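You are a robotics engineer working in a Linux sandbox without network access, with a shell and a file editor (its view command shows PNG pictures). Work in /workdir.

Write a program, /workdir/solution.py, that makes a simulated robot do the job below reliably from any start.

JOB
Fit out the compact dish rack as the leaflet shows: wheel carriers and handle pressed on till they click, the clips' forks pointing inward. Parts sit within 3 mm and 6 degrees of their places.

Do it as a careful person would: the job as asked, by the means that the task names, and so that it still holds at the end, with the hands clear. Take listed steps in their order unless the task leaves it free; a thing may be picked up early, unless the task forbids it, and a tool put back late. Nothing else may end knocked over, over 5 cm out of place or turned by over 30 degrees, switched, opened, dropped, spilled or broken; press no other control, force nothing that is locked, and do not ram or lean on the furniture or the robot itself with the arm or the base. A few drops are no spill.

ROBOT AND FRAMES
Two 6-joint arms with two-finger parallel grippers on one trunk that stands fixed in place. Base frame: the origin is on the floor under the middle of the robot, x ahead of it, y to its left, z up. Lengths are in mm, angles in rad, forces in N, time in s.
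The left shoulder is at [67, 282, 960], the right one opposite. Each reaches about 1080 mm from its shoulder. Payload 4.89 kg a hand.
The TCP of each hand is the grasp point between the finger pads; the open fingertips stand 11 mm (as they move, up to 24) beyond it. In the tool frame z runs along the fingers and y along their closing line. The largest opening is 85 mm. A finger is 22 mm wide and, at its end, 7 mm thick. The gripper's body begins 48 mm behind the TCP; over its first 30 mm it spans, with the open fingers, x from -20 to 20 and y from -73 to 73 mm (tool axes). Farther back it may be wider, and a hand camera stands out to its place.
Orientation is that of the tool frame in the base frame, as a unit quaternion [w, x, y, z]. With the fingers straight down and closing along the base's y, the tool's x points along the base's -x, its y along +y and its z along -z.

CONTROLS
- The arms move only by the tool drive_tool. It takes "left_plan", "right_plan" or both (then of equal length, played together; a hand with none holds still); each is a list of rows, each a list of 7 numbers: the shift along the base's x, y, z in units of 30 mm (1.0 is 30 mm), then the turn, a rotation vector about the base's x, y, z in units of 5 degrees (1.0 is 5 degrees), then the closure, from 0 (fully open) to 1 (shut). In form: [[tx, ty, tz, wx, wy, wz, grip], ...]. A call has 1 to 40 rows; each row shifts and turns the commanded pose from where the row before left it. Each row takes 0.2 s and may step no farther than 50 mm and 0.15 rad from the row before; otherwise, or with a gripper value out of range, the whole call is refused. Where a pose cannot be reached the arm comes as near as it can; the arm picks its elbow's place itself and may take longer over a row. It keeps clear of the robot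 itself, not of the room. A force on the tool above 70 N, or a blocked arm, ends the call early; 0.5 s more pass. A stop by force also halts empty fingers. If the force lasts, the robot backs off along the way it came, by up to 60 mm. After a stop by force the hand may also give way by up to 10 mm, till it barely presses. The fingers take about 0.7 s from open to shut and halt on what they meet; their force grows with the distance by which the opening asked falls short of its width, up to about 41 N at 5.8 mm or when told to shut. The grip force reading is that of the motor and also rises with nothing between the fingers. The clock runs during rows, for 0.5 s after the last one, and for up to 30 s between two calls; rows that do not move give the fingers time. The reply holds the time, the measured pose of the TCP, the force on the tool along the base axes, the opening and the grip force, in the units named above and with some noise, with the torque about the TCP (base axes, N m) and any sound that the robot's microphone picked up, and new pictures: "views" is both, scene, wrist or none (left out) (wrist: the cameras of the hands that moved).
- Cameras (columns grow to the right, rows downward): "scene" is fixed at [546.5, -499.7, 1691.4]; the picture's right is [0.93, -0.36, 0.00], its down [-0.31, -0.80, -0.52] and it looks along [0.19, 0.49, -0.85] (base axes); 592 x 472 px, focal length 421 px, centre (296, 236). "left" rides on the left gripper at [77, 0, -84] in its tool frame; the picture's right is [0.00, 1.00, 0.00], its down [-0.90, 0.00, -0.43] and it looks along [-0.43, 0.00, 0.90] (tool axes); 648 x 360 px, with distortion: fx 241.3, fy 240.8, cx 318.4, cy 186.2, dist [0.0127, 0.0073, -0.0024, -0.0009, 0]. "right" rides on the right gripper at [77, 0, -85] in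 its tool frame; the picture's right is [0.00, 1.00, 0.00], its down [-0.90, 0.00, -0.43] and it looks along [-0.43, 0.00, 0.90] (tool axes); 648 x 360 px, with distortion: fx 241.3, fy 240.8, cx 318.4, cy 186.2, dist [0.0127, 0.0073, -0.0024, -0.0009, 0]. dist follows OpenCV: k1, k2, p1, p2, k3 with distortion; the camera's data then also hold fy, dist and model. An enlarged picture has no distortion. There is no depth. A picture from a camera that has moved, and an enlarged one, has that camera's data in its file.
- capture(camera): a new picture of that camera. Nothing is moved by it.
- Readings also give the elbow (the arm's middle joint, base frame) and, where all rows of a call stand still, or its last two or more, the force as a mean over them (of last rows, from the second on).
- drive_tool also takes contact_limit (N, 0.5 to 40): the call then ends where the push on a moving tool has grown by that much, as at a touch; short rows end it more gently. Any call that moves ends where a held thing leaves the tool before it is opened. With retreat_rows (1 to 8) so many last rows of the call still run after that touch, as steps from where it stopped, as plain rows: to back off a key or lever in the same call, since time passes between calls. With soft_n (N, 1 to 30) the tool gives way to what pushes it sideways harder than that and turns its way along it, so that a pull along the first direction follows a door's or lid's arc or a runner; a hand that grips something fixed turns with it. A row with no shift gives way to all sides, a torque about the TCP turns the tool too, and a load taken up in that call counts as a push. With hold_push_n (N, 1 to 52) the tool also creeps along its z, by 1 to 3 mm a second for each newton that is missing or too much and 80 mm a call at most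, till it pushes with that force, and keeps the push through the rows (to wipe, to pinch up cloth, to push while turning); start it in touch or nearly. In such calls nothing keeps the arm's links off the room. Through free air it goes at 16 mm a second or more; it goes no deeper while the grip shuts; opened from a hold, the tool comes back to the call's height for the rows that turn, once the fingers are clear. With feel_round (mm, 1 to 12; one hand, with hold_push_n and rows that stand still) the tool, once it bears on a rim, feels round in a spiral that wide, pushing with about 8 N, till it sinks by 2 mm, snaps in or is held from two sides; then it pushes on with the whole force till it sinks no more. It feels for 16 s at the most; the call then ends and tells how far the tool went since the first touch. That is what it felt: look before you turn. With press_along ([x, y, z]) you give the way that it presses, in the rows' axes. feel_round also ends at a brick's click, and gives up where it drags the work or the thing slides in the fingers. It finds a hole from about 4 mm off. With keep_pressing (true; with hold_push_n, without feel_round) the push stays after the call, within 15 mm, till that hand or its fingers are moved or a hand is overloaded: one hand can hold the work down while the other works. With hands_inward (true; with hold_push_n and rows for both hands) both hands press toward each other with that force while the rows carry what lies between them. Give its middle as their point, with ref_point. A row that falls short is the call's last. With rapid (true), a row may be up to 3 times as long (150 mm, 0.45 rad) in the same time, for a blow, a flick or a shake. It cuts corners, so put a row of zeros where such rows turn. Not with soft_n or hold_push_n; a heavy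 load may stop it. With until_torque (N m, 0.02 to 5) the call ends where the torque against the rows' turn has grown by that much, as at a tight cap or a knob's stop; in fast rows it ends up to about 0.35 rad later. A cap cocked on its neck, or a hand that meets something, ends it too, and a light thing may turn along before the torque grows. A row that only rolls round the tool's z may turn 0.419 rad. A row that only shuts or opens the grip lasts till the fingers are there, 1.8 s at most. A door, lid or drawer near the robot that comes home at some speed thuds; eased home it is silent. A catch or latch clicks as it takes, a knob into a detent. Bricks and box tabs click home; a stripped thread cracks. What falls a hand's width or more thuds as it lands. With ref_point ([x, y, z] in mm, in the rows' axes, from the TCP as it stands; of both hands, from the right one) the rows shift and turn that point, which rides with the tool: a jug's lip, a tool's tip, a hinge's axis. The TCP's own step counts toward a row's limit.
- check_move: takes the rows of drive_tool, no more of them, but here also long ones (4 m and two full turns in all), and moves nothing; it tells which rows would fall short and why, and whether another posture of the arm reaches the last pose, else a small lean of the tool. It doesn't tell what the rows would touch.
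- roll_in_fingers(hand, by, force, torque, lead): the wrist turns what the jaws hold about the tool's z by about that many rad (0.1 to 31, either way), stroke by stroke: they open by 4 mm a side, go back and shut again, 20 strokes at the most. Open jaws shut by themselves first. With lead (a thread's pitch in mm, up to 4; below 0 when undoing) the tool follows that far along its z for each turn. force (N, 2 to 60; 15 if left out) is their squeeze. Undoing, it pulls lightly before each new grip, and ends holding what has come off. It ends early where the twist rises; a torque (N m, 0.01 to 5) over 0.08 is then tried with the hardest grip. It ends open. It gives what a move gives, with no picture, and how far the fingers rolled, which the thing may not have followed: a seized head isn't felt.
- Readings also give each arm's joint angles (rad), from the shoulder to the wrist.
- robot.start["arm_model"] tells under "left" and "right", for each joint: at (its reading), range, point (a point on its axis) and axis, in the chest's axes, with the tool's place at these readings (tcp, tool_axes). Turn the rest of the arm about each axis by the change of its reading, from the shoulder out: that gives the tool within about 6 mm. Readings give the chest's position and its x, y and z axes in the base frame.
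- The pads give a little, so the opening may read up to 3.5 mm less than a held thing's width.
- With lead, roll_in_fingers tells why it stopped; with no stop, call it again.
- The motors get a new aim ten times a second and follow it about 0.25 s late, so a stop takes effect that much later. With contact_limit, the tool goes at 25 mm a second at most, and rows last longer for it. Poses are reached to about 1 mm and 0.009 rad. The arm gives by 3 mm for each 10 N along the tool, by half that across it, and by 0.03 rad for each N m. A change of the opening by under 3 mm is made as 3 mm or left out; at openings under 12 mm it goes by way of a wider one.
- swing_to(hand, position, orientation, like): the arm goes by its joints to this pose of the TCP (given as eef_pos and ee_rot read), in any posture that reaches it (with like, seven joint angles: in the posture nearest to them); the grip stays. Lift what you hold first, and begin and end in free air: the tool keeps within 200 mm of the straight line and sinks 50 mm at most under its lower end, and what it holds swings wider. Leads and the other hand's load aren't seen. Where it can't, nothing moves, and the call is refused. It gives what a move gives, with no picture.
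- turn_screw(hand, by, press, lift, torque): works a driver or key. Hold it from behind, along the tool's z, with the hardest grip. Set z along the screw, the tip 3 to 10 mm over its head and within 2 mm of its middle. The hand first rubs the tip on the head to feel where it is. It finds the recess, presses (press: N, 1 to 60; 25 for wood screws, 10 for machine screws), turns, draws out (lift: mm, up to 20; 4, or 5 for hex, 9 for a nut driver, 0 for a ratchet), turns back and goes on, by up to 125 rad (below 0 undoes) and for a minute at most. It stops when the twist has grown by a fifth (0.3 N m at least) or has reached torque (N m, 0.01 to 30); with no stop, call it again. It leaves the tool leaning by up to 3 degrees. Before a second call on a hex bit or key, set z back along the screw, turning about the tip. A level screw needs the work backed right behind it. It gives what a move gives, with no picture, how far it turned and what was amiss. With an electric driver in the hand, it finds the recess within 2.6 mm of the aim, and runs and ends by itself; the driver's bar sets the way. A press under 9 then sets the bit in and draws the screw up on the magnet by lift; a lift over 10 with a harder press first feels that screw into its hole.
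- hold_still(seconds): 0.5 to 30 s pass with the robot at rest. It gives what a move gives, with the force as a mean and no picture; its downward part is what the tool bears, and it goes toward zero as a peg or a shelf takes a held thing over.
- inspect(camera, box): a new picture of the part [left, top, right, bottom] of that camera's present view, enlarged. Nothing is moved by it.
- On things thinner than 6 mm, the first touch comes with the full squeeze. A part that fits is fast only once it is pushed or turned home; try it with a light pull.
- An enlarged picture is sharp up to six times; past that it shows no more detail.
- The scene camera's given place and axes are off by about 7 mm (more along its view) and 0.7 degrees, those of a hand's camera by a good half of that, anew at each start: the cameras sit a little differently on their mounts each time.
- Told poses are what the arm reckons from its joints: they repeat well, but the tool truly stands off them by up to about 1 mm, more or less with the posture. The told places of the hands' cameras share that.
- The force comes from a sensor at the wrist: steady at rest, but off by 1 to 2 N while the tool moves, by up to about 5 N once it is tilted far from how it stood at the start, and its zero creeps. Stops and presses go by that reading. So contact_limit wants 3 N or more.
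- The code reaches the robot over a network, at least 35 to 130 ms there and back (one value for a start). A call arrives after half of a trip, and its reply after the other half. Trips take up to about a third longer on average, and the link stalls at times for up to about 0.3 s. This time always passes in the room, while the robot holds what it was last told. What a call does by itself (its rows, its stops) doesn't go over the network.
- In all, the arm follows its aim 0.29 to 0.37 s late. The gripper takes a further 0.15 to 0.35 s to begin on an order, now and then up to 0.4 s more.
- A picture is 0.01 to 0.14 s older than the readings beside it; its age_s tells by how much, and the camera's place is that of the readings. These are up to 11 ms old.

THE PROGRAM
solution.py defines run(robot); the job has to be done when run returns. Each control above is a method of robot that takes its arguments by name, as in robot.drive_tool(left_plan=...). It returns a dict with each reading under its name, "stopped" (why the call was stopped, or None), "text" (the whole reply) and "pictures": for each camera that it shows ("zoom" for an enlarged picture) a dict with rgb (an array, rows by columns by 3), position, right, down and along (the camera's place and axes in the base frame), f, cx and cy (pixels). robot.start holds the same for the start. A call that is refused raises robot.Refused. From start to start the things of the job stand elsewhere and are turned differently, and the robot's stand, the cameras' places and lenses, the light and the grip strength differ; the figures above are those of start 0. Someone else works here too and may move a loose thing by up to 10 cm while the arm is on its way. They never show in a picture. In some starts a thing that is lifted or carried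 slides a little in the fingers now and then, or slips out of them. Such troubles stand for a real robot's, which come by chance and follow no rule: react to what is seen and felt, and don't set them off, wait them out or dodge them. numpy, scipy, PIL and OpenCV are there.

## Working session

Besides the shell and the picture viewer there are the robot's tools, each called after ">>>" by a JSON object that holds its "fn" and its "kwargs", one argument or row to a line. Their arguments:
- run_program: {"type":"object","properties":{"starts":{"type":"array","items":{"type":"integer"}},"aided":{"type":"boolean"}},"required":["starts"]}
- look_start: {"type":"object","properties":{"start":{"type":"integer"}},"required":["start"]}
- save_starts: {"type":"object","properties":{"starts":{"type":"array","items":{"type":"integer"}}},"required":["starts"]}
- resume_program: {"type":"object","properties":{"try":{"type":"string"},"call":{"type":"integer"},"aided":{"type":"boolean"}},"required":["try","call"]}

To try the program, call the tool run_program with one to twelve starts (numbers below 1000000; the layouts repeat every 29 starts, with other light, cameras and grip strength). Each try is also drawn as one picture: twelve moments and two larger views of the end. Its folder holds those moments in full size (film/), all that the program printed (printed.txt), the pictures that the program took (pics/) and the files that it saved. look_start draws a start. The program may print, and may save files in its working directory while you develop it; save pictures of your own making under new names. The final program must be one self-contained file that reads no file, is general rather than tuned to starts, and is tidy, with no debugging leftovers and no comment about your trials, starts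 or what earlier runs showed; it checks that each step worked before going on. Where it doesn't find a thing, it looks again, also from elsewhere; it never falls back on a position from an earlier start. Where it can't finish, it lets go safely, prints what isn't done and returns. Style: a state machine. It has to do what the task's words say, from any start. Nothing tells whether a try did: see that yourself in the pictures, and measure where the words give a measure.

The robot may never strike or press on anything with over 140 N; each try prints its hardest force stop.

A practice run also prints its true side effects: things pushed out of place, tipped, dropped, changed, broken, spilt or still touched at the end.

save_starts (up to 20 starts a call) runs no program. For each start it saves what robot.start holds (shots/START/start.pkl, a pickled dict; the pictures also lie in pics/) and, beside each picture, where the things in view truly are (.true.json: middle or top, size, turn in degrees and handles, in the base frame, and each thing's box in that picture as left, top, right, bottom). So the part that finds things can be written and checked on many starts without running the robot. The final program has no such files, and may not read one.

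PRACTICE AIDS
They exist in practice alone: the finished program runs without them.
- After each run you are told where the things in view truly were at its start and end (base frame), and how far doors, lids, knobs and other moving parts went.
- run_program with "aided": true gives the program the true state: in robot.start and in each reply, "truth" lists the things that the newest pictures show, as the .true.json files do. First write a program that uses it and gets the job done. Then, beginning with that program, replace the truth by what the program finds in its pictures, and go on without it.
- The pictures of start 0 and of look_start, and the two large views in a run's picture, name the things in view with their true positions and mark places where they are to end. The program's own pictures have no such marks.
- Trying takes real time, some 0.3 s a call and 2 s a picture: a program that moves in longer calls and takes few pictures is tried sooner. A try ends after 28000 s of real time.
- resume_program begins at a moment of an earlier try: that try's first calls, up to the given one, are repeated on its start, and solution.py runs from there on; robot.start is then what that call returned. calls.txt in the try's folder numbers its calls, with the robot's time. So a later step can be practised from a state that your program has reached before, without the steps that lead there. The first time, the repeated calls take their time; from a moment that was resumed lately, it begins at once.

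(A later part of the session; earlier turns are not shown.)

View /workdir/runs/016_start2/film.png

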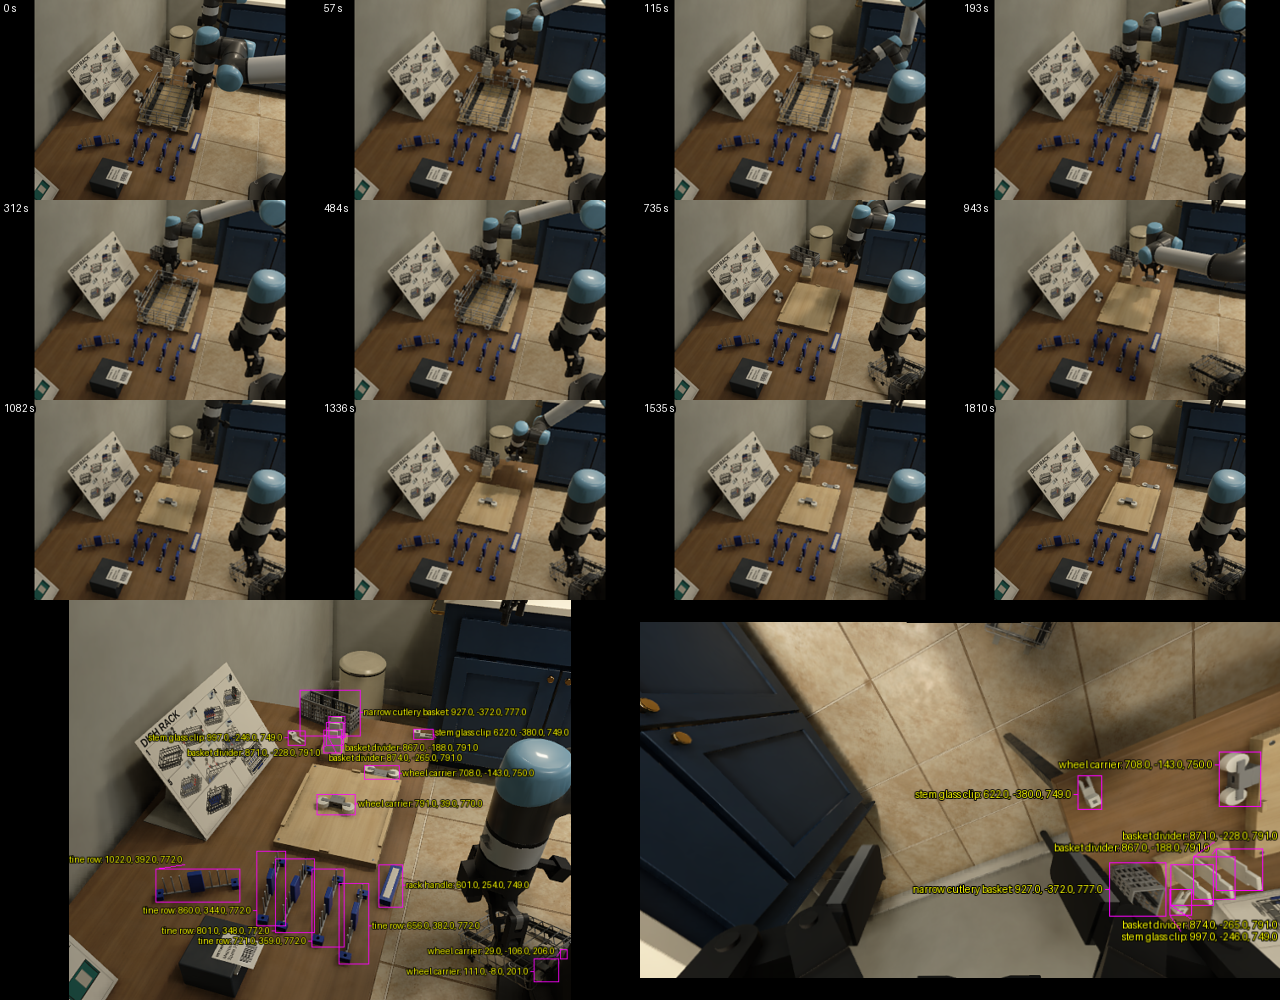

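```bash
cd /workdir && wc -l src/*.py devtail.py && ls && ls -d tries/* 2>/dev/null | tail -30; free -m
```

```text
  146 src/a_geometry.py
  145 src/c_shapes.py
  125 src/c_u_kinds.py
  306 src/d_view.py
  127 src/e_find.py
  143 src/f_arm.py
  211 src/g_scene.py
  188 src/h_plan.py
  388 src/i_job.py
   67 devtail.py
 1846 total
ba.py
build.sh
d_left.npy
d_right.npy
dev.py
devtail.py
e1.py
e2.py
e3.py
e4.py
ed.py
fit_parts.py
fit_rack.py
fit_rack2.py
fit_rack3.py
geo.py
lint.py
metro.py
mont.py
off.py
old
ortho.py
ortho2.py
part_basket.pkl
part_cl.pkl
part_clip.pkl
part_cu.pkl
part_divs.pkl
part_handle.pkl
part_tine.pkl
pics
rack0.pkl
rack1.pkl
rack2.pkl
runs
sheet.py
shots
solution.py
src
st.py
start0
stats.py
t1.py
t10.py
t11.py
t12.py
t13.py
t14.py
t15.py
t16.py
t17.py
t18.py
t19.py
t2.py
t20.py
t21.py
t22.py
t23.py
t24.py
t25.py
t26.py
t27.py
t28.py
t3.py
t4.py
t5.py
t6.py
t7.py
t8.py
t9.py
truth.py
               total        used        free      shared  buff/cache   available
Mem:            3984         323        3719          13         132        3661
Swap:              0           0           0
```

```bash
cd /workdir && cat src/i_job.py
```

```text
# ---------------------------------------------------------------- the job

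# Where the hands look from: ahead, outward, height, yaw outward and tilt forward.
OUTLOOKS = ((680, 370, 1090, 0, 0), (930, 420, 1090, -90, 15), (880, 100, 1075, 0, 12),
            (690, 60, 1060, 0, 0), (770, 60, 1040, 80, 0))
OUTLOOK_CHANGES = ((0, 0, 0, 0, 0), (-40, 50, 10, -25, 5), (-15, -30, 0, 25, 5))
WIDE_BOX, FINGER_BOX = (81, 0, 567, 270), (130, 144, 518, 360)
NEAR_SPREAD = (1.5, 1.5, 1.0, 0.003, 0.003, 0.005)
HELD_SPREAD = (2.0, 0.5, 2.0, 0.012, 0.06, 0.02)
SLIPPED_SPREAD = (6.0, 0.5, 6.0, 0.015, 0.25, 0.02)
PROBES = (0, 1.7, -1.7, 3.4, -3.4, 0)
HARDEST_PRESS, HOLDER_DEPTH = 52.0, 21.0
MOST_TRIES, MOST_SETBACKS, MOST_MISHAPS, MOST_MOVES = 4, 3, 16, 80


class Job:
    """Each state is a method that returns the next state. A Mishap leads to recover.

    move is the pick and place under way; held is the pose of its part in the tool frame while the hand has it.
    """

    def __init__(self, robot):
        self.robot, self.scene = robot, Scene()
        self.arms = [Arm(robot, side) for side in ("left", "right")]
        self.move = self.held = self.seen_goal = None
        self.surveys = self.vain_surveys = self.mishaps = self.moves = self.tries = self.setbacks = 0
        self.checked = False

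    def run(self):
        state = self.survey
        while state:
            log("==", state.__name__)  #DEV
            try:
                state = state()
            except (Mishap, self.robot.Refused) as mishap:
                print("Trouble:", mishap)
                trouble(self, mishap)  #DEV
                self.mishaps += 1
                if state == self.finish:
                    break
                state = self.recover if self.mishaps < MOST_MISHAPS + 6 else self.finish
        self.report()

    # ---- moving about

    def travel(self, arm, goal):
        """Takes the hand to the goal with what it holds, after the other hand has made way."""
        for other in self.arms:
            if other is not arm and gap(other.pose, other.parked)[0] > 20:
                self.drive(other, other.parked)
        self.drive(arm, goal)

    def drive(self, arm, goal):
        holding = self.held is not None and arm is self.move.arm
        width = round(arm.width)
        points = hand_points(width, width)
        if holding:
            points = np.concatenate([points, apply(self.held, self.move.part.kind.points)])
        arm.aim = arm.pose
        stopped = arm.follow(route(arm, Obstacles(self.scene, self.move.part if holding else None), goal, points))
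        if holding and not self.grips():
            raise Mishap("the %s slipped out" % self.move.part.kind.name)
        if stopped or gap(arm.pose, goal)[0] > 5 or gap(arm.pose, goal)[1] > 4:
            raise Mishap("the %s hand didn't get where it should" % arm.side)

    def hover_over(self, tool):
        """A pose above the move's tool pose, and the widest opening that has room there."""
        arm, obstacles = self.move.arm, Obstacles(self.scene, self.move.part)
        for opening, rise in itertools.product((FULL_OPENING, 60.0), (HOVER, HOVER + 25, HOVER + 50)):
            if np.isfinite(hand_costs(arm, obstacles, shifted(tool, (rise - 12) * Z)[None], hand_points(opening, opening), 12)):
                return shifted(tool, rise * Z), opening
        return shifted(tool, HOVER * Z), self.move.grasp.opening

    def lift(self, height=HOVER):
        arm = self.move.arm
        arm.aim = arm.pose
        rises = [shifted(arm.pose, share * height * Z) for share in (1, 0.75, 0.5, 0.25)]
        if arm.follow([rises[np.argmax(arm.joints_for(rises)[0][:, 2] > 0.1)]], step=20):
            raise Mishap("the %s hand was stopped as it rose" % arm.side)

    def grips(self):
        width = self.move.grasp.width
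        return max(width - 5, 0.4 * width) < self.move.arm.width < width + 4

    def lower(self, tool, engage, touch):
        """Lets the held part down onto a seat. If it lands beside it, probes along the pads and then feels round.

        Returns whether the part got in.
        """
        arm, along, height = self.move.arm, unit(tool[:3, 0] * (1, 1, 0)), engage + 4
        for number, offset in enumerate(PROBES):
            if number:
                height = max(height, arm.height_over(tool) + 3)
                arm.follow([shifted(arm.aim, (height - arm.height_over(tool)) * Z)])
            arm.settle(shifted(tool, offset * along + height * Z))
            arm.follow([shifted(tool, offset * along - 2 * Z)], contact_limit=touch)
            log_arm(arm, "probe" if number else "in", tool)  #DEV
            if arm.height_over(tool) < engage / 2 or not self.grips():
                break
        else:
            arm.follow([], rest=3, hold_push_n=touch + 6, press_along=[0, 0, -1], feel_round=5)
            arm.aim = arm.pose
            log_arm(arm, "felt", tool)  #DEV
        return arm.height_over(tool) < engage / 2 and self.grips()

    def press(self, tool, idle):
        """Pushes the part on in small steps, firmly if it has to click, and eases off again. Returns whether it is home."""
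        arm, kind = self.move.arm, self.move.part.kind
        for _ in range(16):
            home = "snap" in arm.heard if kind.clicks else arm.height_over(tool) < 0.5
            if home or arm.force[2] - idle > (HARDEST_PRESS if kind.clicks else 8) or arm.height_over(tool) < -6:
                break
            if arm.follow([shifted(arm.aim, -2.5 * Z)], rest=2):
                break
            log_arm(arm, "pressed", tool)  #DEV
        if arm.force[2] - idle > 4:
            arm.follow([arm.pose], step=4)
            log_arm(arm, "eased", tool)  #DEV
        return "snap" in arm.heard if kind.clicks else arm.height_over(tool) < 8

    # ---- looking

    def sweep(self, arm):
        """Pictures of the table from one hand, and at first one of its fingers."""
        views, outward = [], -arm.inward
        arm.set_opening(FULL_OPENING)
        for x, y, z, yaw, tilt in np.add(OUTLOOKS, OUTLOOK_CHANGES[self.surveys % len(OUTLOOK_CHANGES)]):
            self.travel(arm, arm.drawn_back(frame(turn(Y, -tilt) @ turn(Z, yaw * outward) @ DOWN, (x, 20 + y * outward, z))))
            views.append(arm.snap(WIDE_BOX))
            if len(views) == 1 and self.scene.rack is None:
                arm.finger_view = arm.snap(FINGER_BOX)
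        return views

    def calibrate(self, sweeps):
        """Finds the rack, and by it and the fingers how each camera sits on its hand."""
        for arm, views in sweeps.items():
            calibrate(views, arm.finger_view)
        rough = self.scene.find_rack(Survey(sum(sweeps.values(), []), self.scene.table))
        if rough is None:
            raise Mishap("the rack isn't to be seen")
        racks = []
        for arm, views in sweeps.items():
            rack = fit_pose(views, Body(RACK, rough), [], RACK_SPREAD, 8)[0]
            for _ in range(3):
                rack, fit = calibrate(views, arm.finger_view, rack)
            log("calibrated", arm.side, rack[:3, 3], fit.support, (inverse(arm.told_mount) @ views[0].mount)[:3, 3])  #DEV
            arm.mount = views[0].mount
            racks.append(rack)
        rack = np.mean(racks, axis=0)
        self.scene.rack = frame(turn(Z, np.degrees(np.arctan2(rack[1, 0], rack[0, 0]))), rack[:3, 3])
        self.scene.table = rack[2, 3]

    def look_at(self, pose, margin=25.0):
        """A picture of the move's part at this pose, and the other things around there."""
        part = self.move.part
        return self.move.arm.look_at(apply(pose, part.kind.corners), margin), self.scene.bodies(part, near=pose[:3, 3])

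    def measure_hold(self):
        """Finds how the part sits in the fingers."""
        kind, tool = self.move.part.kind, self.move.arm.pose
        body, axes = Body(kind.solids, tool @ self.held), {"axes": tool[:3, :3], "centre": tool[:3, 3]}
        view, scenery = self.look_at(body.pose)
        pose, fit = fit_pose([view], body, scenery, HELD_SPREAD, 10, 5, **axes)
        if fit.support < 0.8:
            slipped, better = fit_far_off([view], body, scenery, SLIPPED_SPREAD, **axes)
            pose, fit = (slipped, better) if better.support > 0.6 and better.lead_over(fit) > 0.2 else (pose, fit)
        show(view, body, pose, fit, scenery)  #DEV
        if fit.support > 0.4:
            self.held = inverse(tool) @ pose

    def measure_seat(self):
        """Finds where the move's goal is as this hand sees it."""
        kind, goal = self.move.part.kind, self.move.goal
        host = self.scene.host_of(kind)
        view, scenery = self.look_at(goal, 45.0)
        scenery = [body for body in scenery if body.solids is not host.solids] + [Body(kind.solids, view.tool @ self.held)]
        pose, fit = fit_pose([view], host, scenery, NEAR_SPREAD, 4)
        show(view, host, pose, fit, scenery)  #DEV
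        self.seen_goal = pose @ inverse(host.pose) @ goal

    # ---- states

    def survey(self):
        """Looks over the table with both hands, from other places each time until a part has been fitted."""
        try:
            sweeps = {arm: self.sweep(arm) for arm in self.arms}
        finally:
            self.surveys += 1
        if self.scene.rack is None:
            self.calibrate(sweeps)
        fitted = [part.body for part in self.scene.parts if part.seat is not None]
        for views in sweeps.values():
            rack = fit_pose(views, Body(RACK, self.scene.rack), fitted, NEAR_SPREAD, 4)[0]
            for view in views:
                view.tool = self.scene.rack @ inverse(rack) @ view.tool
        self.scene.take_stock(Survey(sum(sweeps.values(), []), self.scene.table))
        log_stock(self.scene)  #DEV
        self.checked = True
        return self.choose

    def choose(self):
        """Plans the next move for the leaflet's first unfinished step."""
        self.move = None
        kind = next((kind for kind in LEAFLET_ORDER if self.scene.empty_seats(kind)), None)
        if kind is None:
            return self.finish if self.checked else self.survey
        if self.mishaps >= MOST_MISHAPS or self.moves >= MOST_MOVES:
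            return self.finish
        parts = self.scene.loose(kind)
        self.move = next_move(self.scene, self.arms, kind) if parts else None
        if self.move is None:
            drags = filter(None, (next_drag(self.scene, self.arms, part) for part in parts))
            self.move = min(drags, key=lambda move: move.cost, default=None)
        if self.move is None:
            self.vain_surveys += 1
            return self.survey if self.vain_surveys <= len(OUTLOOK_CHANGES) else self.finish
        self.moves, self.tries, self.setbacks, self.checked = self.moves + 1, 0, 0, False
        log_move(self.move)  #DEV
        return self.approach

    def approach(self):
        """Measures the part from just above it."""
        _, part, arm, grasp, _, _ = self.move
        expected = part.pose
        hover, opening = self.hover_over(expected @ grasp.tool)
        arm.set_opening(opening)
        self.travel(arm, hover)
        view, scenery = self.look_at(expected)
        fit = self.scene.locate([view], part, scenery)
        show(view, Body(part.kind.solids, expected), part.pose, fit, scenery)  #DEV
        if fit.support < 0.45:
            raise Mishap("the %s isn't where it was seen" % part.kind.name)
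        if max(gap(part.pose, expected)) > 4:
            return self.choose
        return self.grasp if grasp.width else self.drag

    def grasp(self):
        """Takes the part. Where the fingertips come close to the table, they find its top by touch."""
        _, part, arm, grasp, _, _ = self.move
        tool = part.pose @ grasp.tool
        clearance = apply(tool, hand_points(grasp.width, grasp.opening))[:, 2].min() - self.scene.table
        arm.set_opening(grasp.opening)
        arm.settle(shifted(tool, arm.height_over(tool) * Z))
        arm.follow([tool], contact_limit=6)
        log_arm(arm, "down", tool)  #DEV
        if arm.height_over(tool) > 3.5:
            raise Mishap("the fingers met something above the " + part.kind.name)
        if clearance < 4 and not part.propped:
            arm.follow([shifted(tool, -(clearance + 5) * Z)], step=1.2, contact_limit=3)
            log_arm(arm, "table", tool)  #DEV
            arm.follow([shifted(arm.aim, (0.7 + fingertip(grasp.width) - fingertip(grasp.opening)) * Z)])
        arm.set_opening(0)
        log_arm(arm, "shut", tool)  #DEV
        if not self.grips():
            raise Mishap("the fingers missed the " + part.kind.name)
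        self.held = inverse(arm.pose) @ part.pose
        self.lift()
        return self.carry

    def drag(self):
        """Slides a part under the shut fingertips to where it can be grasped."""
        _, part, arm, grasp, goal, _ = self.move
        tool = part.pose @ grasp.tool
        arm.set_opening(0)
        arm.settle(shifted(tool, arm.height_over(tool) * Z))
        arm.follow([shifted(tool, -4 * Z)], contact_limit=4)
        log_arm(arm, "touch", tool)  #DEV
        if abs(arm.height_over(tool)) > 3.5:
            raise Mishap("the fingertips didn't find the top of the " + part.kind.name)
        shift = (goal[:3, 3] - part.pose[:3, 3]) * (1, 1, 0)
        arm.follow([shifted(arm.aim, shift)], step=8, hold_push_n=5, press_along=[0, 0, -1])
        log_arm(arm, "dragged", shifted(tool, shift))  #DEV
        self.lift()
        self.move, self.surveys = None, 0
        return self.survey

    def carry(self):
        """Takes the part to just above its goal and checks how it sits in the fingers."""
        _, part, arm, _, goal, seat = self.move
        kind, before = part.kind, self.held
        height = kind.engage + GAP if seat is not None else HOLDER_DEPTH + GAP
        self.travel(arm, shifted(goal, height * Z) @ inverse(self.held))
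        self.measure_hold()
        if kind.offset(self.held, before) > 10 and self.tries < MOST_TRIES - 1:
            self.tries += 1
            return self.carry
        return self.set_down if seat is None else self.insert

    def set_down(self):
        """Puts the part on the table, or back into what it stood in."""
        _, part, arm, _, goal, _ = self.move
        tool = goal @ inverse(self.held)
        if part.propped and goal is part.pose:
            if not self.lower(tool, HOLDER_DEPTH, 4):
                raise Mishap("the %s doesn't go back where it was" % part.kind.name)
            return self.release
        arm.settle(shifted(tool, arm.height_over(tool) * Z))
        arm.follow([shifted(tool, -6 * Z)], contact_limit=4)
        log_arm(arm, "set", tool)  #DEV
        if arm.height_over(tool) > 7:
            rows, columns = cells_of(apply(goal, part.kind.points))
            self.scene.strangers[:, rows, columns] = arm.height_over(tool)
            raise Mishap("something is in the way of setting down the " + part.kind.name)
        part.pose, part.propped = part.kind.settled(arm.pose @ self.held, self.scene.table), False
        return self.release

    def insert(self):
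        """Puts the part onto its seat and presses it home."""
        _, part, arm, _, goal, seat = self.move
        kind, idle = part.kind, arm.force[2]
        self.measure_seat()
        tool = self.seen_goal @ inverse(self.held)
        arm.heard.clear()
        if self.lower(tool, kind.engage, kind.touch) and self.press(tool, idle):
            part.pose, part.propped, part.seat = goal, False, seat
            return self.release
        self.tries += 1
        self.lift(max(kind.engage + GAP - arm.height_over(tool), 5))
        if self.tries >= MOST_TRIES:
            raise Mishap("the %s doesn't go home" % kind.name)
        return self.carry

    def release(self):
        _, _, arm, grasp, _, seat = self.move
        self.held = None
        arm.set_opening(grasp.opening)
        self.lift()
        return self.choose if seat is None else self.verify

    def verify(self):
        """Looks whether the part sits on its seat. In doubt, a survey decides."""
        _, part, arm, _, _, _ = self.move
        if np.isfinite(hand_costs(arm, Obstacles(self.scene), arm.pose[None], hand_points(FULL_OPENING, FULL_OPENING), 0)):
            arm.set_opening(FULL_OPENING)
        view, scenery = self.look_at(self.seen_goal)
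        pose, fit = fit_pose([view], Body(part.kind.solids, self.seen_goal), scenery, FITTED_SPREAD, 8, 3)
        show(view, Body(part.kind.solids, self.seen_goal), pose, fit, scenery)  #DEV
        self.move, self.surveys, self.vain_surveys = None, 0, 0
        if fit.support < 0.55 or part.kind.offset(pose, self.seen_goal) > OFF_SEAT:
            raise Mishap("the %s doesn't seem to sit right" % part.kind.name)
        return self.choose

    def recover(self):
        """Sets down what the hand still holds; otherwise looks at everything anew. The pose that failed is shunned."""
        if self.move is None:
            return self.survey
        _, part, arm, grasp, goal, _ = self.move
        self.setbacks += 1
        if self.held is None:
            arm.snags.append(part.pose @ grasp.tool)
        elif self.grips() and self.setbacks <= MOST_SETBACKS:
            arm.snags.append(goal @ grasp.tool)
            self.move, self.tries = way_out(self.scene, self.arms, self.move), 0
            self.lift(GAP)
            return self.carry
        self.let_go()
        try:
            self.lift()
        finally:
            self.move = None
        return self.survey

    def let_go(self):
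        """Opens the hand, after lowering what it holds until that rests on something."""
        _, part, arm, grasp, _, _ = self.move
        if self.held is not None and self.grips():
            drop = apply(arm.pose @ self.held, part.kind.corners)[:, 2].min() - self.scene.table
            arm.aim = arm.pose
            arm.follow([shifted(arm.pose, -(drop + 3) * Z)], contact_limit=4)
            part.pose, part.propped = arm.pose @ self.held, True
        self.held = None
        arm.set_opening(max(grasp.opening, arm.opening))

    def finish(self):
        if self.move is not None:
            self.let_go()
        for arm in self.arms:
            self.drive(arm, arm.parked)

    def report(self):
        undone = ["%d x %s" % (len(self.scene.empty_seats(kind)), kind.name) for kind in LEAFLET_ORDER if self.scene.empty_seats(kind)]
        print("Not fitted: " + ", ".join(undone) if undone else "The rack is fitted out.")


def run(robot):
    Job(robot).run()
```

```bash
cd /workdir && cat src/f_arm.py src/g_scene.py
```

```text
# ---------------------------------------------------------------- arms

UPPER_ARM, FOREARM, WRIST_OFFSET, WRIST_AHEAD, WRIST_TO_TCP = 425.0, 392.1, 134.0, 100.0, 242.0
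FULL_OPENING = 85.0
CAMERA_AXES = np.array([[0, 1, 0], [-0.9026, 0, -0.4305], [-0.4305, 0, 0.9026]]).T
DOWN = np.diag([-1.0, 1.0, -1.0])
FRAME_SIZE = np.array([648.0, 360.0])


class Mishap(Exception):
    """A step didn't work out."""


class Arm:
    """One arm with its gripper and camera.

    Joints are given as: azimuth, shoulder, elbow, wrist pitch, wrist lean and roll.
    """

    def __init__(self, robot, side):
        self.robot, self.side, self.reply = robot, side, robot.start
        self.inward = -1.0 if side == "left" else 1.0
        self.base = np.add(robot.start["chest position"], robot.start["arm_model"][side]["point"][0])
        self.aim = self.pose
        self.parked = frame(turn(Z, -25 * self.inward) @ DOWN, (430, -560 * self.inward, 1080))
        self.opening, self.snags, self.heard = FULL_OPENING, [], set()
        picture = robot.start["pictures"][side]
        self.lens = picture["f"], np.array([picture["cx"], picture["cy"]])
        self.told_mount = frame(Rotation.from_matrix(CAMERA_AXES).as_matrix(),
                                apply(inverse(self.pose), picture["position"]))
        self.mount, self.finger_view = self.told_mount, None

    @property
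    def pose(self):
        w, x, y, z = self.reply[self.side + "_ee_rot"]
        return frame(Rotation.from_quat([x, y, z, w]).as_matrix(), self.reply[self.side + "_eef_pos"])

    @property
    def width(self):
        return float(self.reply[self.side + "_width"])

    @property
    def force(self):
        return np.array(self.reply[self.side + "_wrist_force"], float)

    def height_over(self, tool):
        return self.pose[2, 3] - tool[2, 3]

    def joints_for(self, poses):
        """Joint angles for tool poses in the arm's usual posture, and whether they are within reach."""
        poses = np.asarray(poses)
        tool_x, tool_z = poses[..., :3, 0], poses[..., :3, 2]
        wrist = poses[..., :3, 3] - WRIST_TO_TCP * tool_z - self.base
        radius = np.maximum(np.hypot(wrist[..., 0], wrist[..., 1]), WRIST_OFFSET)
        azimuth = np.arctan2(wrist[..., 1], wrist[..., 0]) - self.inward * np.arcsin(WRIST_OFFSET / radius)
        ahead = np.stack([np.cos(azimuth), np.sin(azimuth), 0 * azimuth], axis=-1)
        left = np.cross(Z, ahead)
        link = unit(np.cross(tool_z, left))
        inner = wrist - WRIST_AHEAD * link
        out, up = (inner * ahead).sum(-1), inner[..., 2]
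        cosine = (out ** 2 + up ** 2 - UPPER_ARM ** 2 - FOREARM ** 2) / (2 * UPPER_ARM * FOREARM)
        elbow = np.arccos(np.clip(cosine, -1, 1))
        shoulder = np.arctan2(out, up) - np.arctan2(FOREARM * np.sin(elbow), UPPER_ARM + FOREARM * np.cos(elbow))
        pitch = np.arctan2(link[..., 2], (link * ahead).sum(-1))
        lean = np.arcsin(np.clip((tool_z * left).sum(-1), -1, 1))
        roll = np.arctan2((np.cross(link, tool_x) * tool_z).sum(-1), -(link * tool_x).sum(-1))
        within = (elbow > 0.16) & (elbow < 2.6) & (np.abs(roll) < 2.98) & (np.abs(lean) < 1.15) & (np.abs(pitch) < 1.3)
        meets_forearm = (-self.inward * lean > 0.92) & (pitch > -0.05)
        return np.stack([azimuth, shoulder, elbow, pitch, lean, roll], axis=-1), within & ~meets_forearm

    def drawn_back(self, pose):
        """The pose, brought as much nearer as the arm needs to reach it."""
        back = unit((self.base - pose[:3, 3]) * (1, 1, 0))
        tries = np.array([shifted(pose, distance * back) for distance in range(0, 120, 4)])
        return tries[np.argmax(self.joints_for(tries)[0][:, 2] > 0.16)]

    def links(self, joints):
        """Tool poses for joint angles, with the elbow, the forearm's end and the two wrist centres."""
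        azimuth, shoulder, elbow, pitch, lean, roll = np.moveaxis(np.asarray(joints, float)[..., None], -2, 0)
        ahead = np.cos(azimuth) * X + np.sin(azimuth) * Y
        left = np.cross(Z, ahead)
        bend = self.base + UPPER_ARM * (np.sin(shoulder) * ahead + np.cos(shoulder) * Z)
        end = bend + FOREARM * (np.sin(shoulder + elbow) * ahead + np.cos(shoulder + elbow) * Z)
        inner = end + self.inward * WRIST_OFFSET * left
        link = np.cos(pitch) * ahead + np.sin(pitch) * Z
        outer = inner + WRIST_AHEAD * link
        tool_z = np.cos(lean) * np.cross(left, link) + np.sin(lean) * left
        tool_x = -np.cos(roll) * link + np.sin(roll) * np.cross(tool_z, link)
        poses = np.zeros(tool_z.shape[:-1] + (4, 4))
        poses[..., :3, :] = np.stack([tool_x, np.cross(tool_z, tool_x), tool_z, outer + WRIST_TO_TCP * tool_z], axis=-1)
        poses[..., 3, 3] = 1
        return poses, (bend, end, inner, outer)

    def follow(self, poses, step=40.0, rest=1, **options):
        """Drives through poses in rows of at most step mm. Returns why it stopped early, or None."""
        rows, last = [], self.aim
        for pose in poses:
            shift, rotation = pose[:3, 3] - last[:3, 3], rotation_between(last, pose)
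            count = int(max(1, np.ceil(np.linalg.norm(shift) / step), np.ceil(np.linalg.norm(rotation) / 0.14)))
            rows += [[*(shift / 30 / count), *(np.degrees(rotation) / 5 / count)]] * count
            last = pose
        rows += [[0.0] * 6] * rest
        closure = 1 - self.opening / FULL_OPENING
        for first in range(0, len(rows), 40):
            plan = [[float(v) for v in (*row, closure)] for row in rows[first:first + 40]]
            self.reply = self.robot.drive_tool(**{self.side + "_plan": plan}, **options)
            self.heard.update(str(self.reply.get("heard", "")).replace(",", " ").split())
            if self.reply["stopped"]:
                self.aim = self.pose
                return str(self.reply["stopped"])
        self.aim = last
        return None

    def settle(self, pose):
        """Goes to a pose nearby, and corrects by what the joints read."""
        for _ in range(3):
            shift, angle = gap(self.pose, pose)
            if shift > 0.6 or angle > 0.35:
                self.aim = self.pose
                self.follow([pose], step=15)
        self.aim = pose

    def set_opening(self, opening):
        if opening != self.opening:
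            self.opening = float(opening)
            self.follow([], rest=3)

    def snap(self, box):
        reply = self.robot.inspect(camera=self.side, box=[int(round(v)) for v in box])
        return View(reply["pictures"]["zoom"], self.told_mount, self.mount, self.width)

    def look_at(self, points, margin):
        """An enlarged picture that holds the points with so many mm around them."""
        focal, centre = self.lens
        q = apply(inverse(self.pose @ self.mount), points)
        depth = np.maximum(q[:, 2:], 30)
        low = np.clip(focal * (q[:, :2] - margin) / depth + centre, 0, FRAME_SIZE).min(axis=0)
        high = np.clip(focal * (q[:, :2] + margin) / depth + centre, 0, FRAME_SIZE).max(axis=0)
        size = FRAME_SIZE * np.clip(((high - low) / FRAME_SIZE).max(), 1 / 6, 1)
        low = np.clip((low + high - size) / 2, 0, FRAME_SIZE - size)
        return self.snap([*low, *(low + size)])


# ---------------------------------------------------------------- what stands on the table

LOOSE_SPREAD = (3, 3, 0.7, 0.003, 0.003, 0.07)
LEANING_SPREAD = (2, 2, 1.0, 0.025, 0.025, 0.03)
TUMBLED_SPREAD = (6, 6, 5, 0.15, 0.15, 0.15)
FITTED_SPREAD = (2, 2, 2, 0.02, 0.02, 0.02)
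RACK_SPREAD = (4, 4, 1.5, 0.001, 0.001, 0.02)
OFF_SEAT = 5.0


class Part:
    """A part and where it is. seat is the number of its seat once it is fitted; a propped part doesn't lie on the table."""

    def __init__(self, kind, pose, propped=False):
        self.kind, self.pose, self.propped, self.seat = kind, pose, propped, None

    @property
    def body(self):
        return Body(self.kind.solids, self.pose)

    def touches(self, body):
        return np.sum(depth_inside(body.solids, apply(inverse(body.pose) @ self.pose, self.kind.points)) > -1) > 10


def right_way_up(kind, pose, views, scenery):
    """The pose, or the one turned over if this is the handle and its marks say so."""
    if kind is not HANDLE:
        return pose
    kept, turned = (mark_evidence(views, Body(kind.solids, T), HANDLE_MARKS, scenery) for T in (pose, pose @ TURNED_OVER))
    return pose @ TURNED_OVER if turned > kept + 0.2 else pose


def tumbled(rest):
    """A rest pose as it may be after a fall: leaning, lying on something, or both."""
    yield rest
    for tilt, ways in ((18, 6), (40, 8)):
        for way in np.arange(ways) * 360 / ways:
            yield frame(turn(turn(Z, way) @ X, tilt)) @ rest


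class Scene:
    def __init__(self):
        self.table = 740.0
        self.rack = self.holder = None
        self.top, self.strangers = np.ones(CELLS, np.uint8), np.zeros((2, *CELLS), np.float32)
        self.parts, self.reliefs = [], {}

    def fixtures(self):
        return [Body(solids, pose) for solids, pose in ((RACK, self.rack), (HOLDER, self.holder)) if pose is not None]

    def bodies(self, without=None, near=None):
        """Everything known, or only what lies near a point."""
        parts = [p for p in self.parts if p is not without and (near is None or np.linalg.norm(p.pose[:2, 3] - near[:2]) < 230)]
        return self.fixtures() + [p.body for p in parts]

    def loose(self, kind=None):
        return [p for p in self.parts if p.seat is None and kind in (None, p.kind)]

    def fitted(self, kind):
        return [p for p in self.parts if p.seat is not None and p.kind is kind]

    def host_of(self, kind):
        """The body that parts of this kind go onto, if it is in place."""
        if kind.host is None:
            return Body(RACK, self.rack)
        return next((p.body for p in self.fitted(kind.host)), None)

    def empty_seats(self, kind):
        return sorted(set(range(len(kind.seats))) - {p.seat for p in self.fitted(kind)})

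    def missing(self, kind):
        return len(self.empty_seats(kind)) - len(self.loose(kind))

    def find_rack(self, survey):
        """Its rough pose. The posts and the handle's plate tell its ends apart."""
        for _, rough in survey.candidates(RACK, np.eye(4), 1, period=180):
            pose, fit = fit_pose(survey.views, Body(RACK, rough), [], RACK_SPREAD, 12)
            if fit.support > 0.35:
                return max((pose, pose @ HALF_TURN), key=lambda T: fit_pose(
                    survey.views, Body(RACK[-7:], T), [Body(RACK[:-7], T)], (1, 1, 1, 1e-3, 1e-3, 1e-3))[1].support)
        return None

    def find_holder(self, survey):
        """The block that the dividers stand in, as long as one of them is left there."""
        found = [(0.5, self.holder)]
        for slot, period in zip(HOLDER_SLOTS, (360, 180)):
            stocked = HOLDER + [Solid(apply(slot, s.corners), s.tint, s.radius) for s in DIVIDER.solids]
            for _, rough in survey.candidates(stocked, np.eye(4), 7, period, "white"):
                if not Part(DIVIDER, rough).touches(Body(RACK, self.rack)):
                    pose, fit = fit_pose(survey.views, Body(stocked, rough), [Body(RACK, self.rack)], LOOSE_SPREAD, 9)
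                    found.append((fit.support, pose))
        return max(found, key=lambda f: f[0])[1]

    def locate(self, views, part, scenery):
        """Measures a loose part. One that doesn't fit as it is thought to lie may be leaning on something."""
        kind, propped = part.kind, part.propped
        pose, fit = fit_pose(views, part.body, scenery, LEANING_SPREAD if propped else LOOSE_SPREAD, 10, 5 if len(views) == 1 else 1)
        if fit.support < 0.8:
            leaning, better = fit_far_off(views, part.body, scenery, TUMBLED_SPREAD)
            if better.support > 0.6 and better.lead_over(fit) > 0.15:
                pose, fit = fit_pose(views, Body(kind.solids, kind.settled(leaning, self.table)), scenery, LOOSE_SPREAD, 4)
                propped = better.lead_over(fit) > 0.1
                pose, fit = (leaning, better) if propped else (pose, fit)
        part.pose, part.propped = right_way_up(kind, pose, views, scenery), propped
        return fit

    def sightings(self, survey, propped):
        """Everything that may be a part that lies on the table or is propped up in one of these poses, with a score."""
        fixed = self.bodies()
        for part in propped:
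            part.pose, fit = fit_pose(survey.views, part.body, fixed, LEANING_SPREAD, 6)
            yield fit.support * likeness(survey.views, part.body, fixed), part
        for kind in LEAFLET_ORDER:
            count = len(self.empty_seats(kind))
            for rank, rest in enumerate(kind.looks if count else ()):
                period = 360 // len(kind.twins) if abs(rest[2, 2]) > 0.9 else 360
                for merit, rough in survey.candidates(kind.solids, rest, count + 3, period):
                    pose, fit = fit_pose(survey.views, Body(kind.solids, rough), fixed, LOOSE_SPREAD, 9)
                    score = 0.93 ** rank * np.sqrt(merit) * fit.support * likeness(survey.views, Body(kind.solids, pose), fixed)
                    yield score, Part(kind, pose)

    def odd_sightings(self, survey, kind):
        """Everything that may be a part of this kind that fell onto other things, with a score."""
        return []

    def admit(self, sightings, least):
        """Takes the best sightings for parts, as long as they are wanted and their place is free."""
        for score, part in sorted(sightings, key=lambda sighting: -sighting[0]):
            rivals = [p.body for p in self.parts if p.kind is part.kind] if part.propped else self.bodies()
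            if score > least and self.missing(part.kind) and not any(map(part.touches, rivals)):
                part.score = score  #DEV
                self.parts.append(part)

    def check_fitted(self, views):
        """Counts a fitted part as loose again if it isn't seen on its seat."""
        fitted = [p for p in self.parts if p.seat is not None]
        for part in fitted:
            scenery = self.fixtures() + [p.body for p in fitted if p is not part]
            pose, fit = fit_pose(views, part.body, scenery, FITTED_SPREAD, 6)
            if fit.support < 0.65:
                other, better = fit_far_off(views, part.body, scenery, TUMBLED_SPREAD)
                pose, fit = (other, better) if better.lead_over(fit) > 0.15 else (pose, fit)
            log("  fitted", part.kind.name, part.seat, round(part.kind.offset(pose, part.pose), 1), round(fit.support, 2), fit.count)  #DEV
            if fit.support < 0.3 or part.kind.offset(pose, part.pose) > OFF_SEAT:
                part.pose, part.propped, part.seat = pose, True, None

    def take_stock(self, survey):
        """Replaces the loose parts and the unknown obstacles by what the survey shows."""
        self.check_fitted(survey.views)
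        propped = [p for p in self.loose() if p.propped]
        self.parts = [p for p in self.parts if p.seat is not None]
        self.holder = self.find_holder(survey)
        if self.holder is not None:
            propped += [Part(DIVIDER, self.holder @ slot, propped=True) for slot in HOLDER_SLOTS]
        sightings = list(self.sightings(survey, propped))
        self.admit(sightings, 0.45)
        self.admit(sightings + [s for kind in LEAFLET_ORDER if self.missing(kind) for s in self.odd_sightings(survey, kind)], 0.3)
        for part in self.loose():
            self.locate(survey.views, part, self.bodies(part, near=part.pose[:3, 3]))
        self.top, self.strangers = survey.top, np.array(survey.strangers(self.bodies()))

    def relief(self, body):
        """The cells that a body covers, and its heights above the table there."""
        key = id(body.solids), body.pose.tobytes()
        if key not in self.reliefs:
            rows, columns = cells_of(apply(body.pose, corners_of(body.solids)))
            window = np.s_[rows.min():rows.max() + 1, columns.min():columns.max() + 1]
            above = np.insert(PLACES[window], 2, self.table + 500, axis=-1)
            drop = first_hit(body, above.reshape(-1, 3), -Z)[0].reshape(above.shape[:2])
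            self.reliefs[key] = window, np.maximum(500 - drop, 0)
        return self.reliefs[key]


class Obstacles:
    """Height maps of all but one part. Whatever is above them can also go straight up."""

    def __init__(self, scene, without=None):
        self.table = scene.table
        heights, possible = np.array(scene.strangers)
        for body in scene.bodies(without):
            window, relief = scene.relief(body)
            heights[window] = np.maximum(heights[window], relief)
        self.tight, self.roomy, self.ample = (self.grown(heights, margin) for margin in (2.0, 9.0, 20.0))
        self.doubtful = self.grown(possible, 6.0)
        self.wide = self.table + cv2.dilate(heights, np.ones((41, 41), np.uint8))
        self.room = np.minimum(depth_within(heights == 0), depth_within(scene.top > 0))

    def grown(self, heights, margin):
        heights = cv2.dilate(heights, disc(margin))
        return self.table + heights + margin * (heights > 0)

    def placed(self, arm, joints, points):
        """Cells and heights of points in the tool frame, and whether the links behind the hand are clear."""
        poses, (bend, end, inner, outer) = arm.links(joints)
        points = apply_each(poses.astype(np.float32), points.astype(np.float32))
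        links = np.stack([outer, inner, (inner + end) / 2, end, 1.3 * end - 0.3 * inner, 0.8 * end + 0.2 * bend], axis=1)
        return cells_of(points), points[..., 2], (links[..., 2] - 62 > self.wide[cells_of(links)]).all(axis=1)

    def cost(self, arm, joints, points):
        """How close the arm and these points come to things; infinite where they touch."""
        cells, height, clear = self.placed(arm, joints, points)
        close = (height < self.roomy[cells]).sum(axis=1)
        cost = 1.5 * ramp(close, -10, 40) * (close > 0) + 3.0 * (height < self.doubtful[cells]).any(axis=1)
        return np.where(clear & (height > self.tight[cells]).all(axis=1), cost, np.inf)

    def passable(self, arm, joints, points):
        """Whether there is room enough to move through these postures at speed."""
        cells, height, clear = self.placed(arm, joints, points)
        return clear.all() and (height > np.maximum(self.ample[cells], self.table + 20)).all()
```

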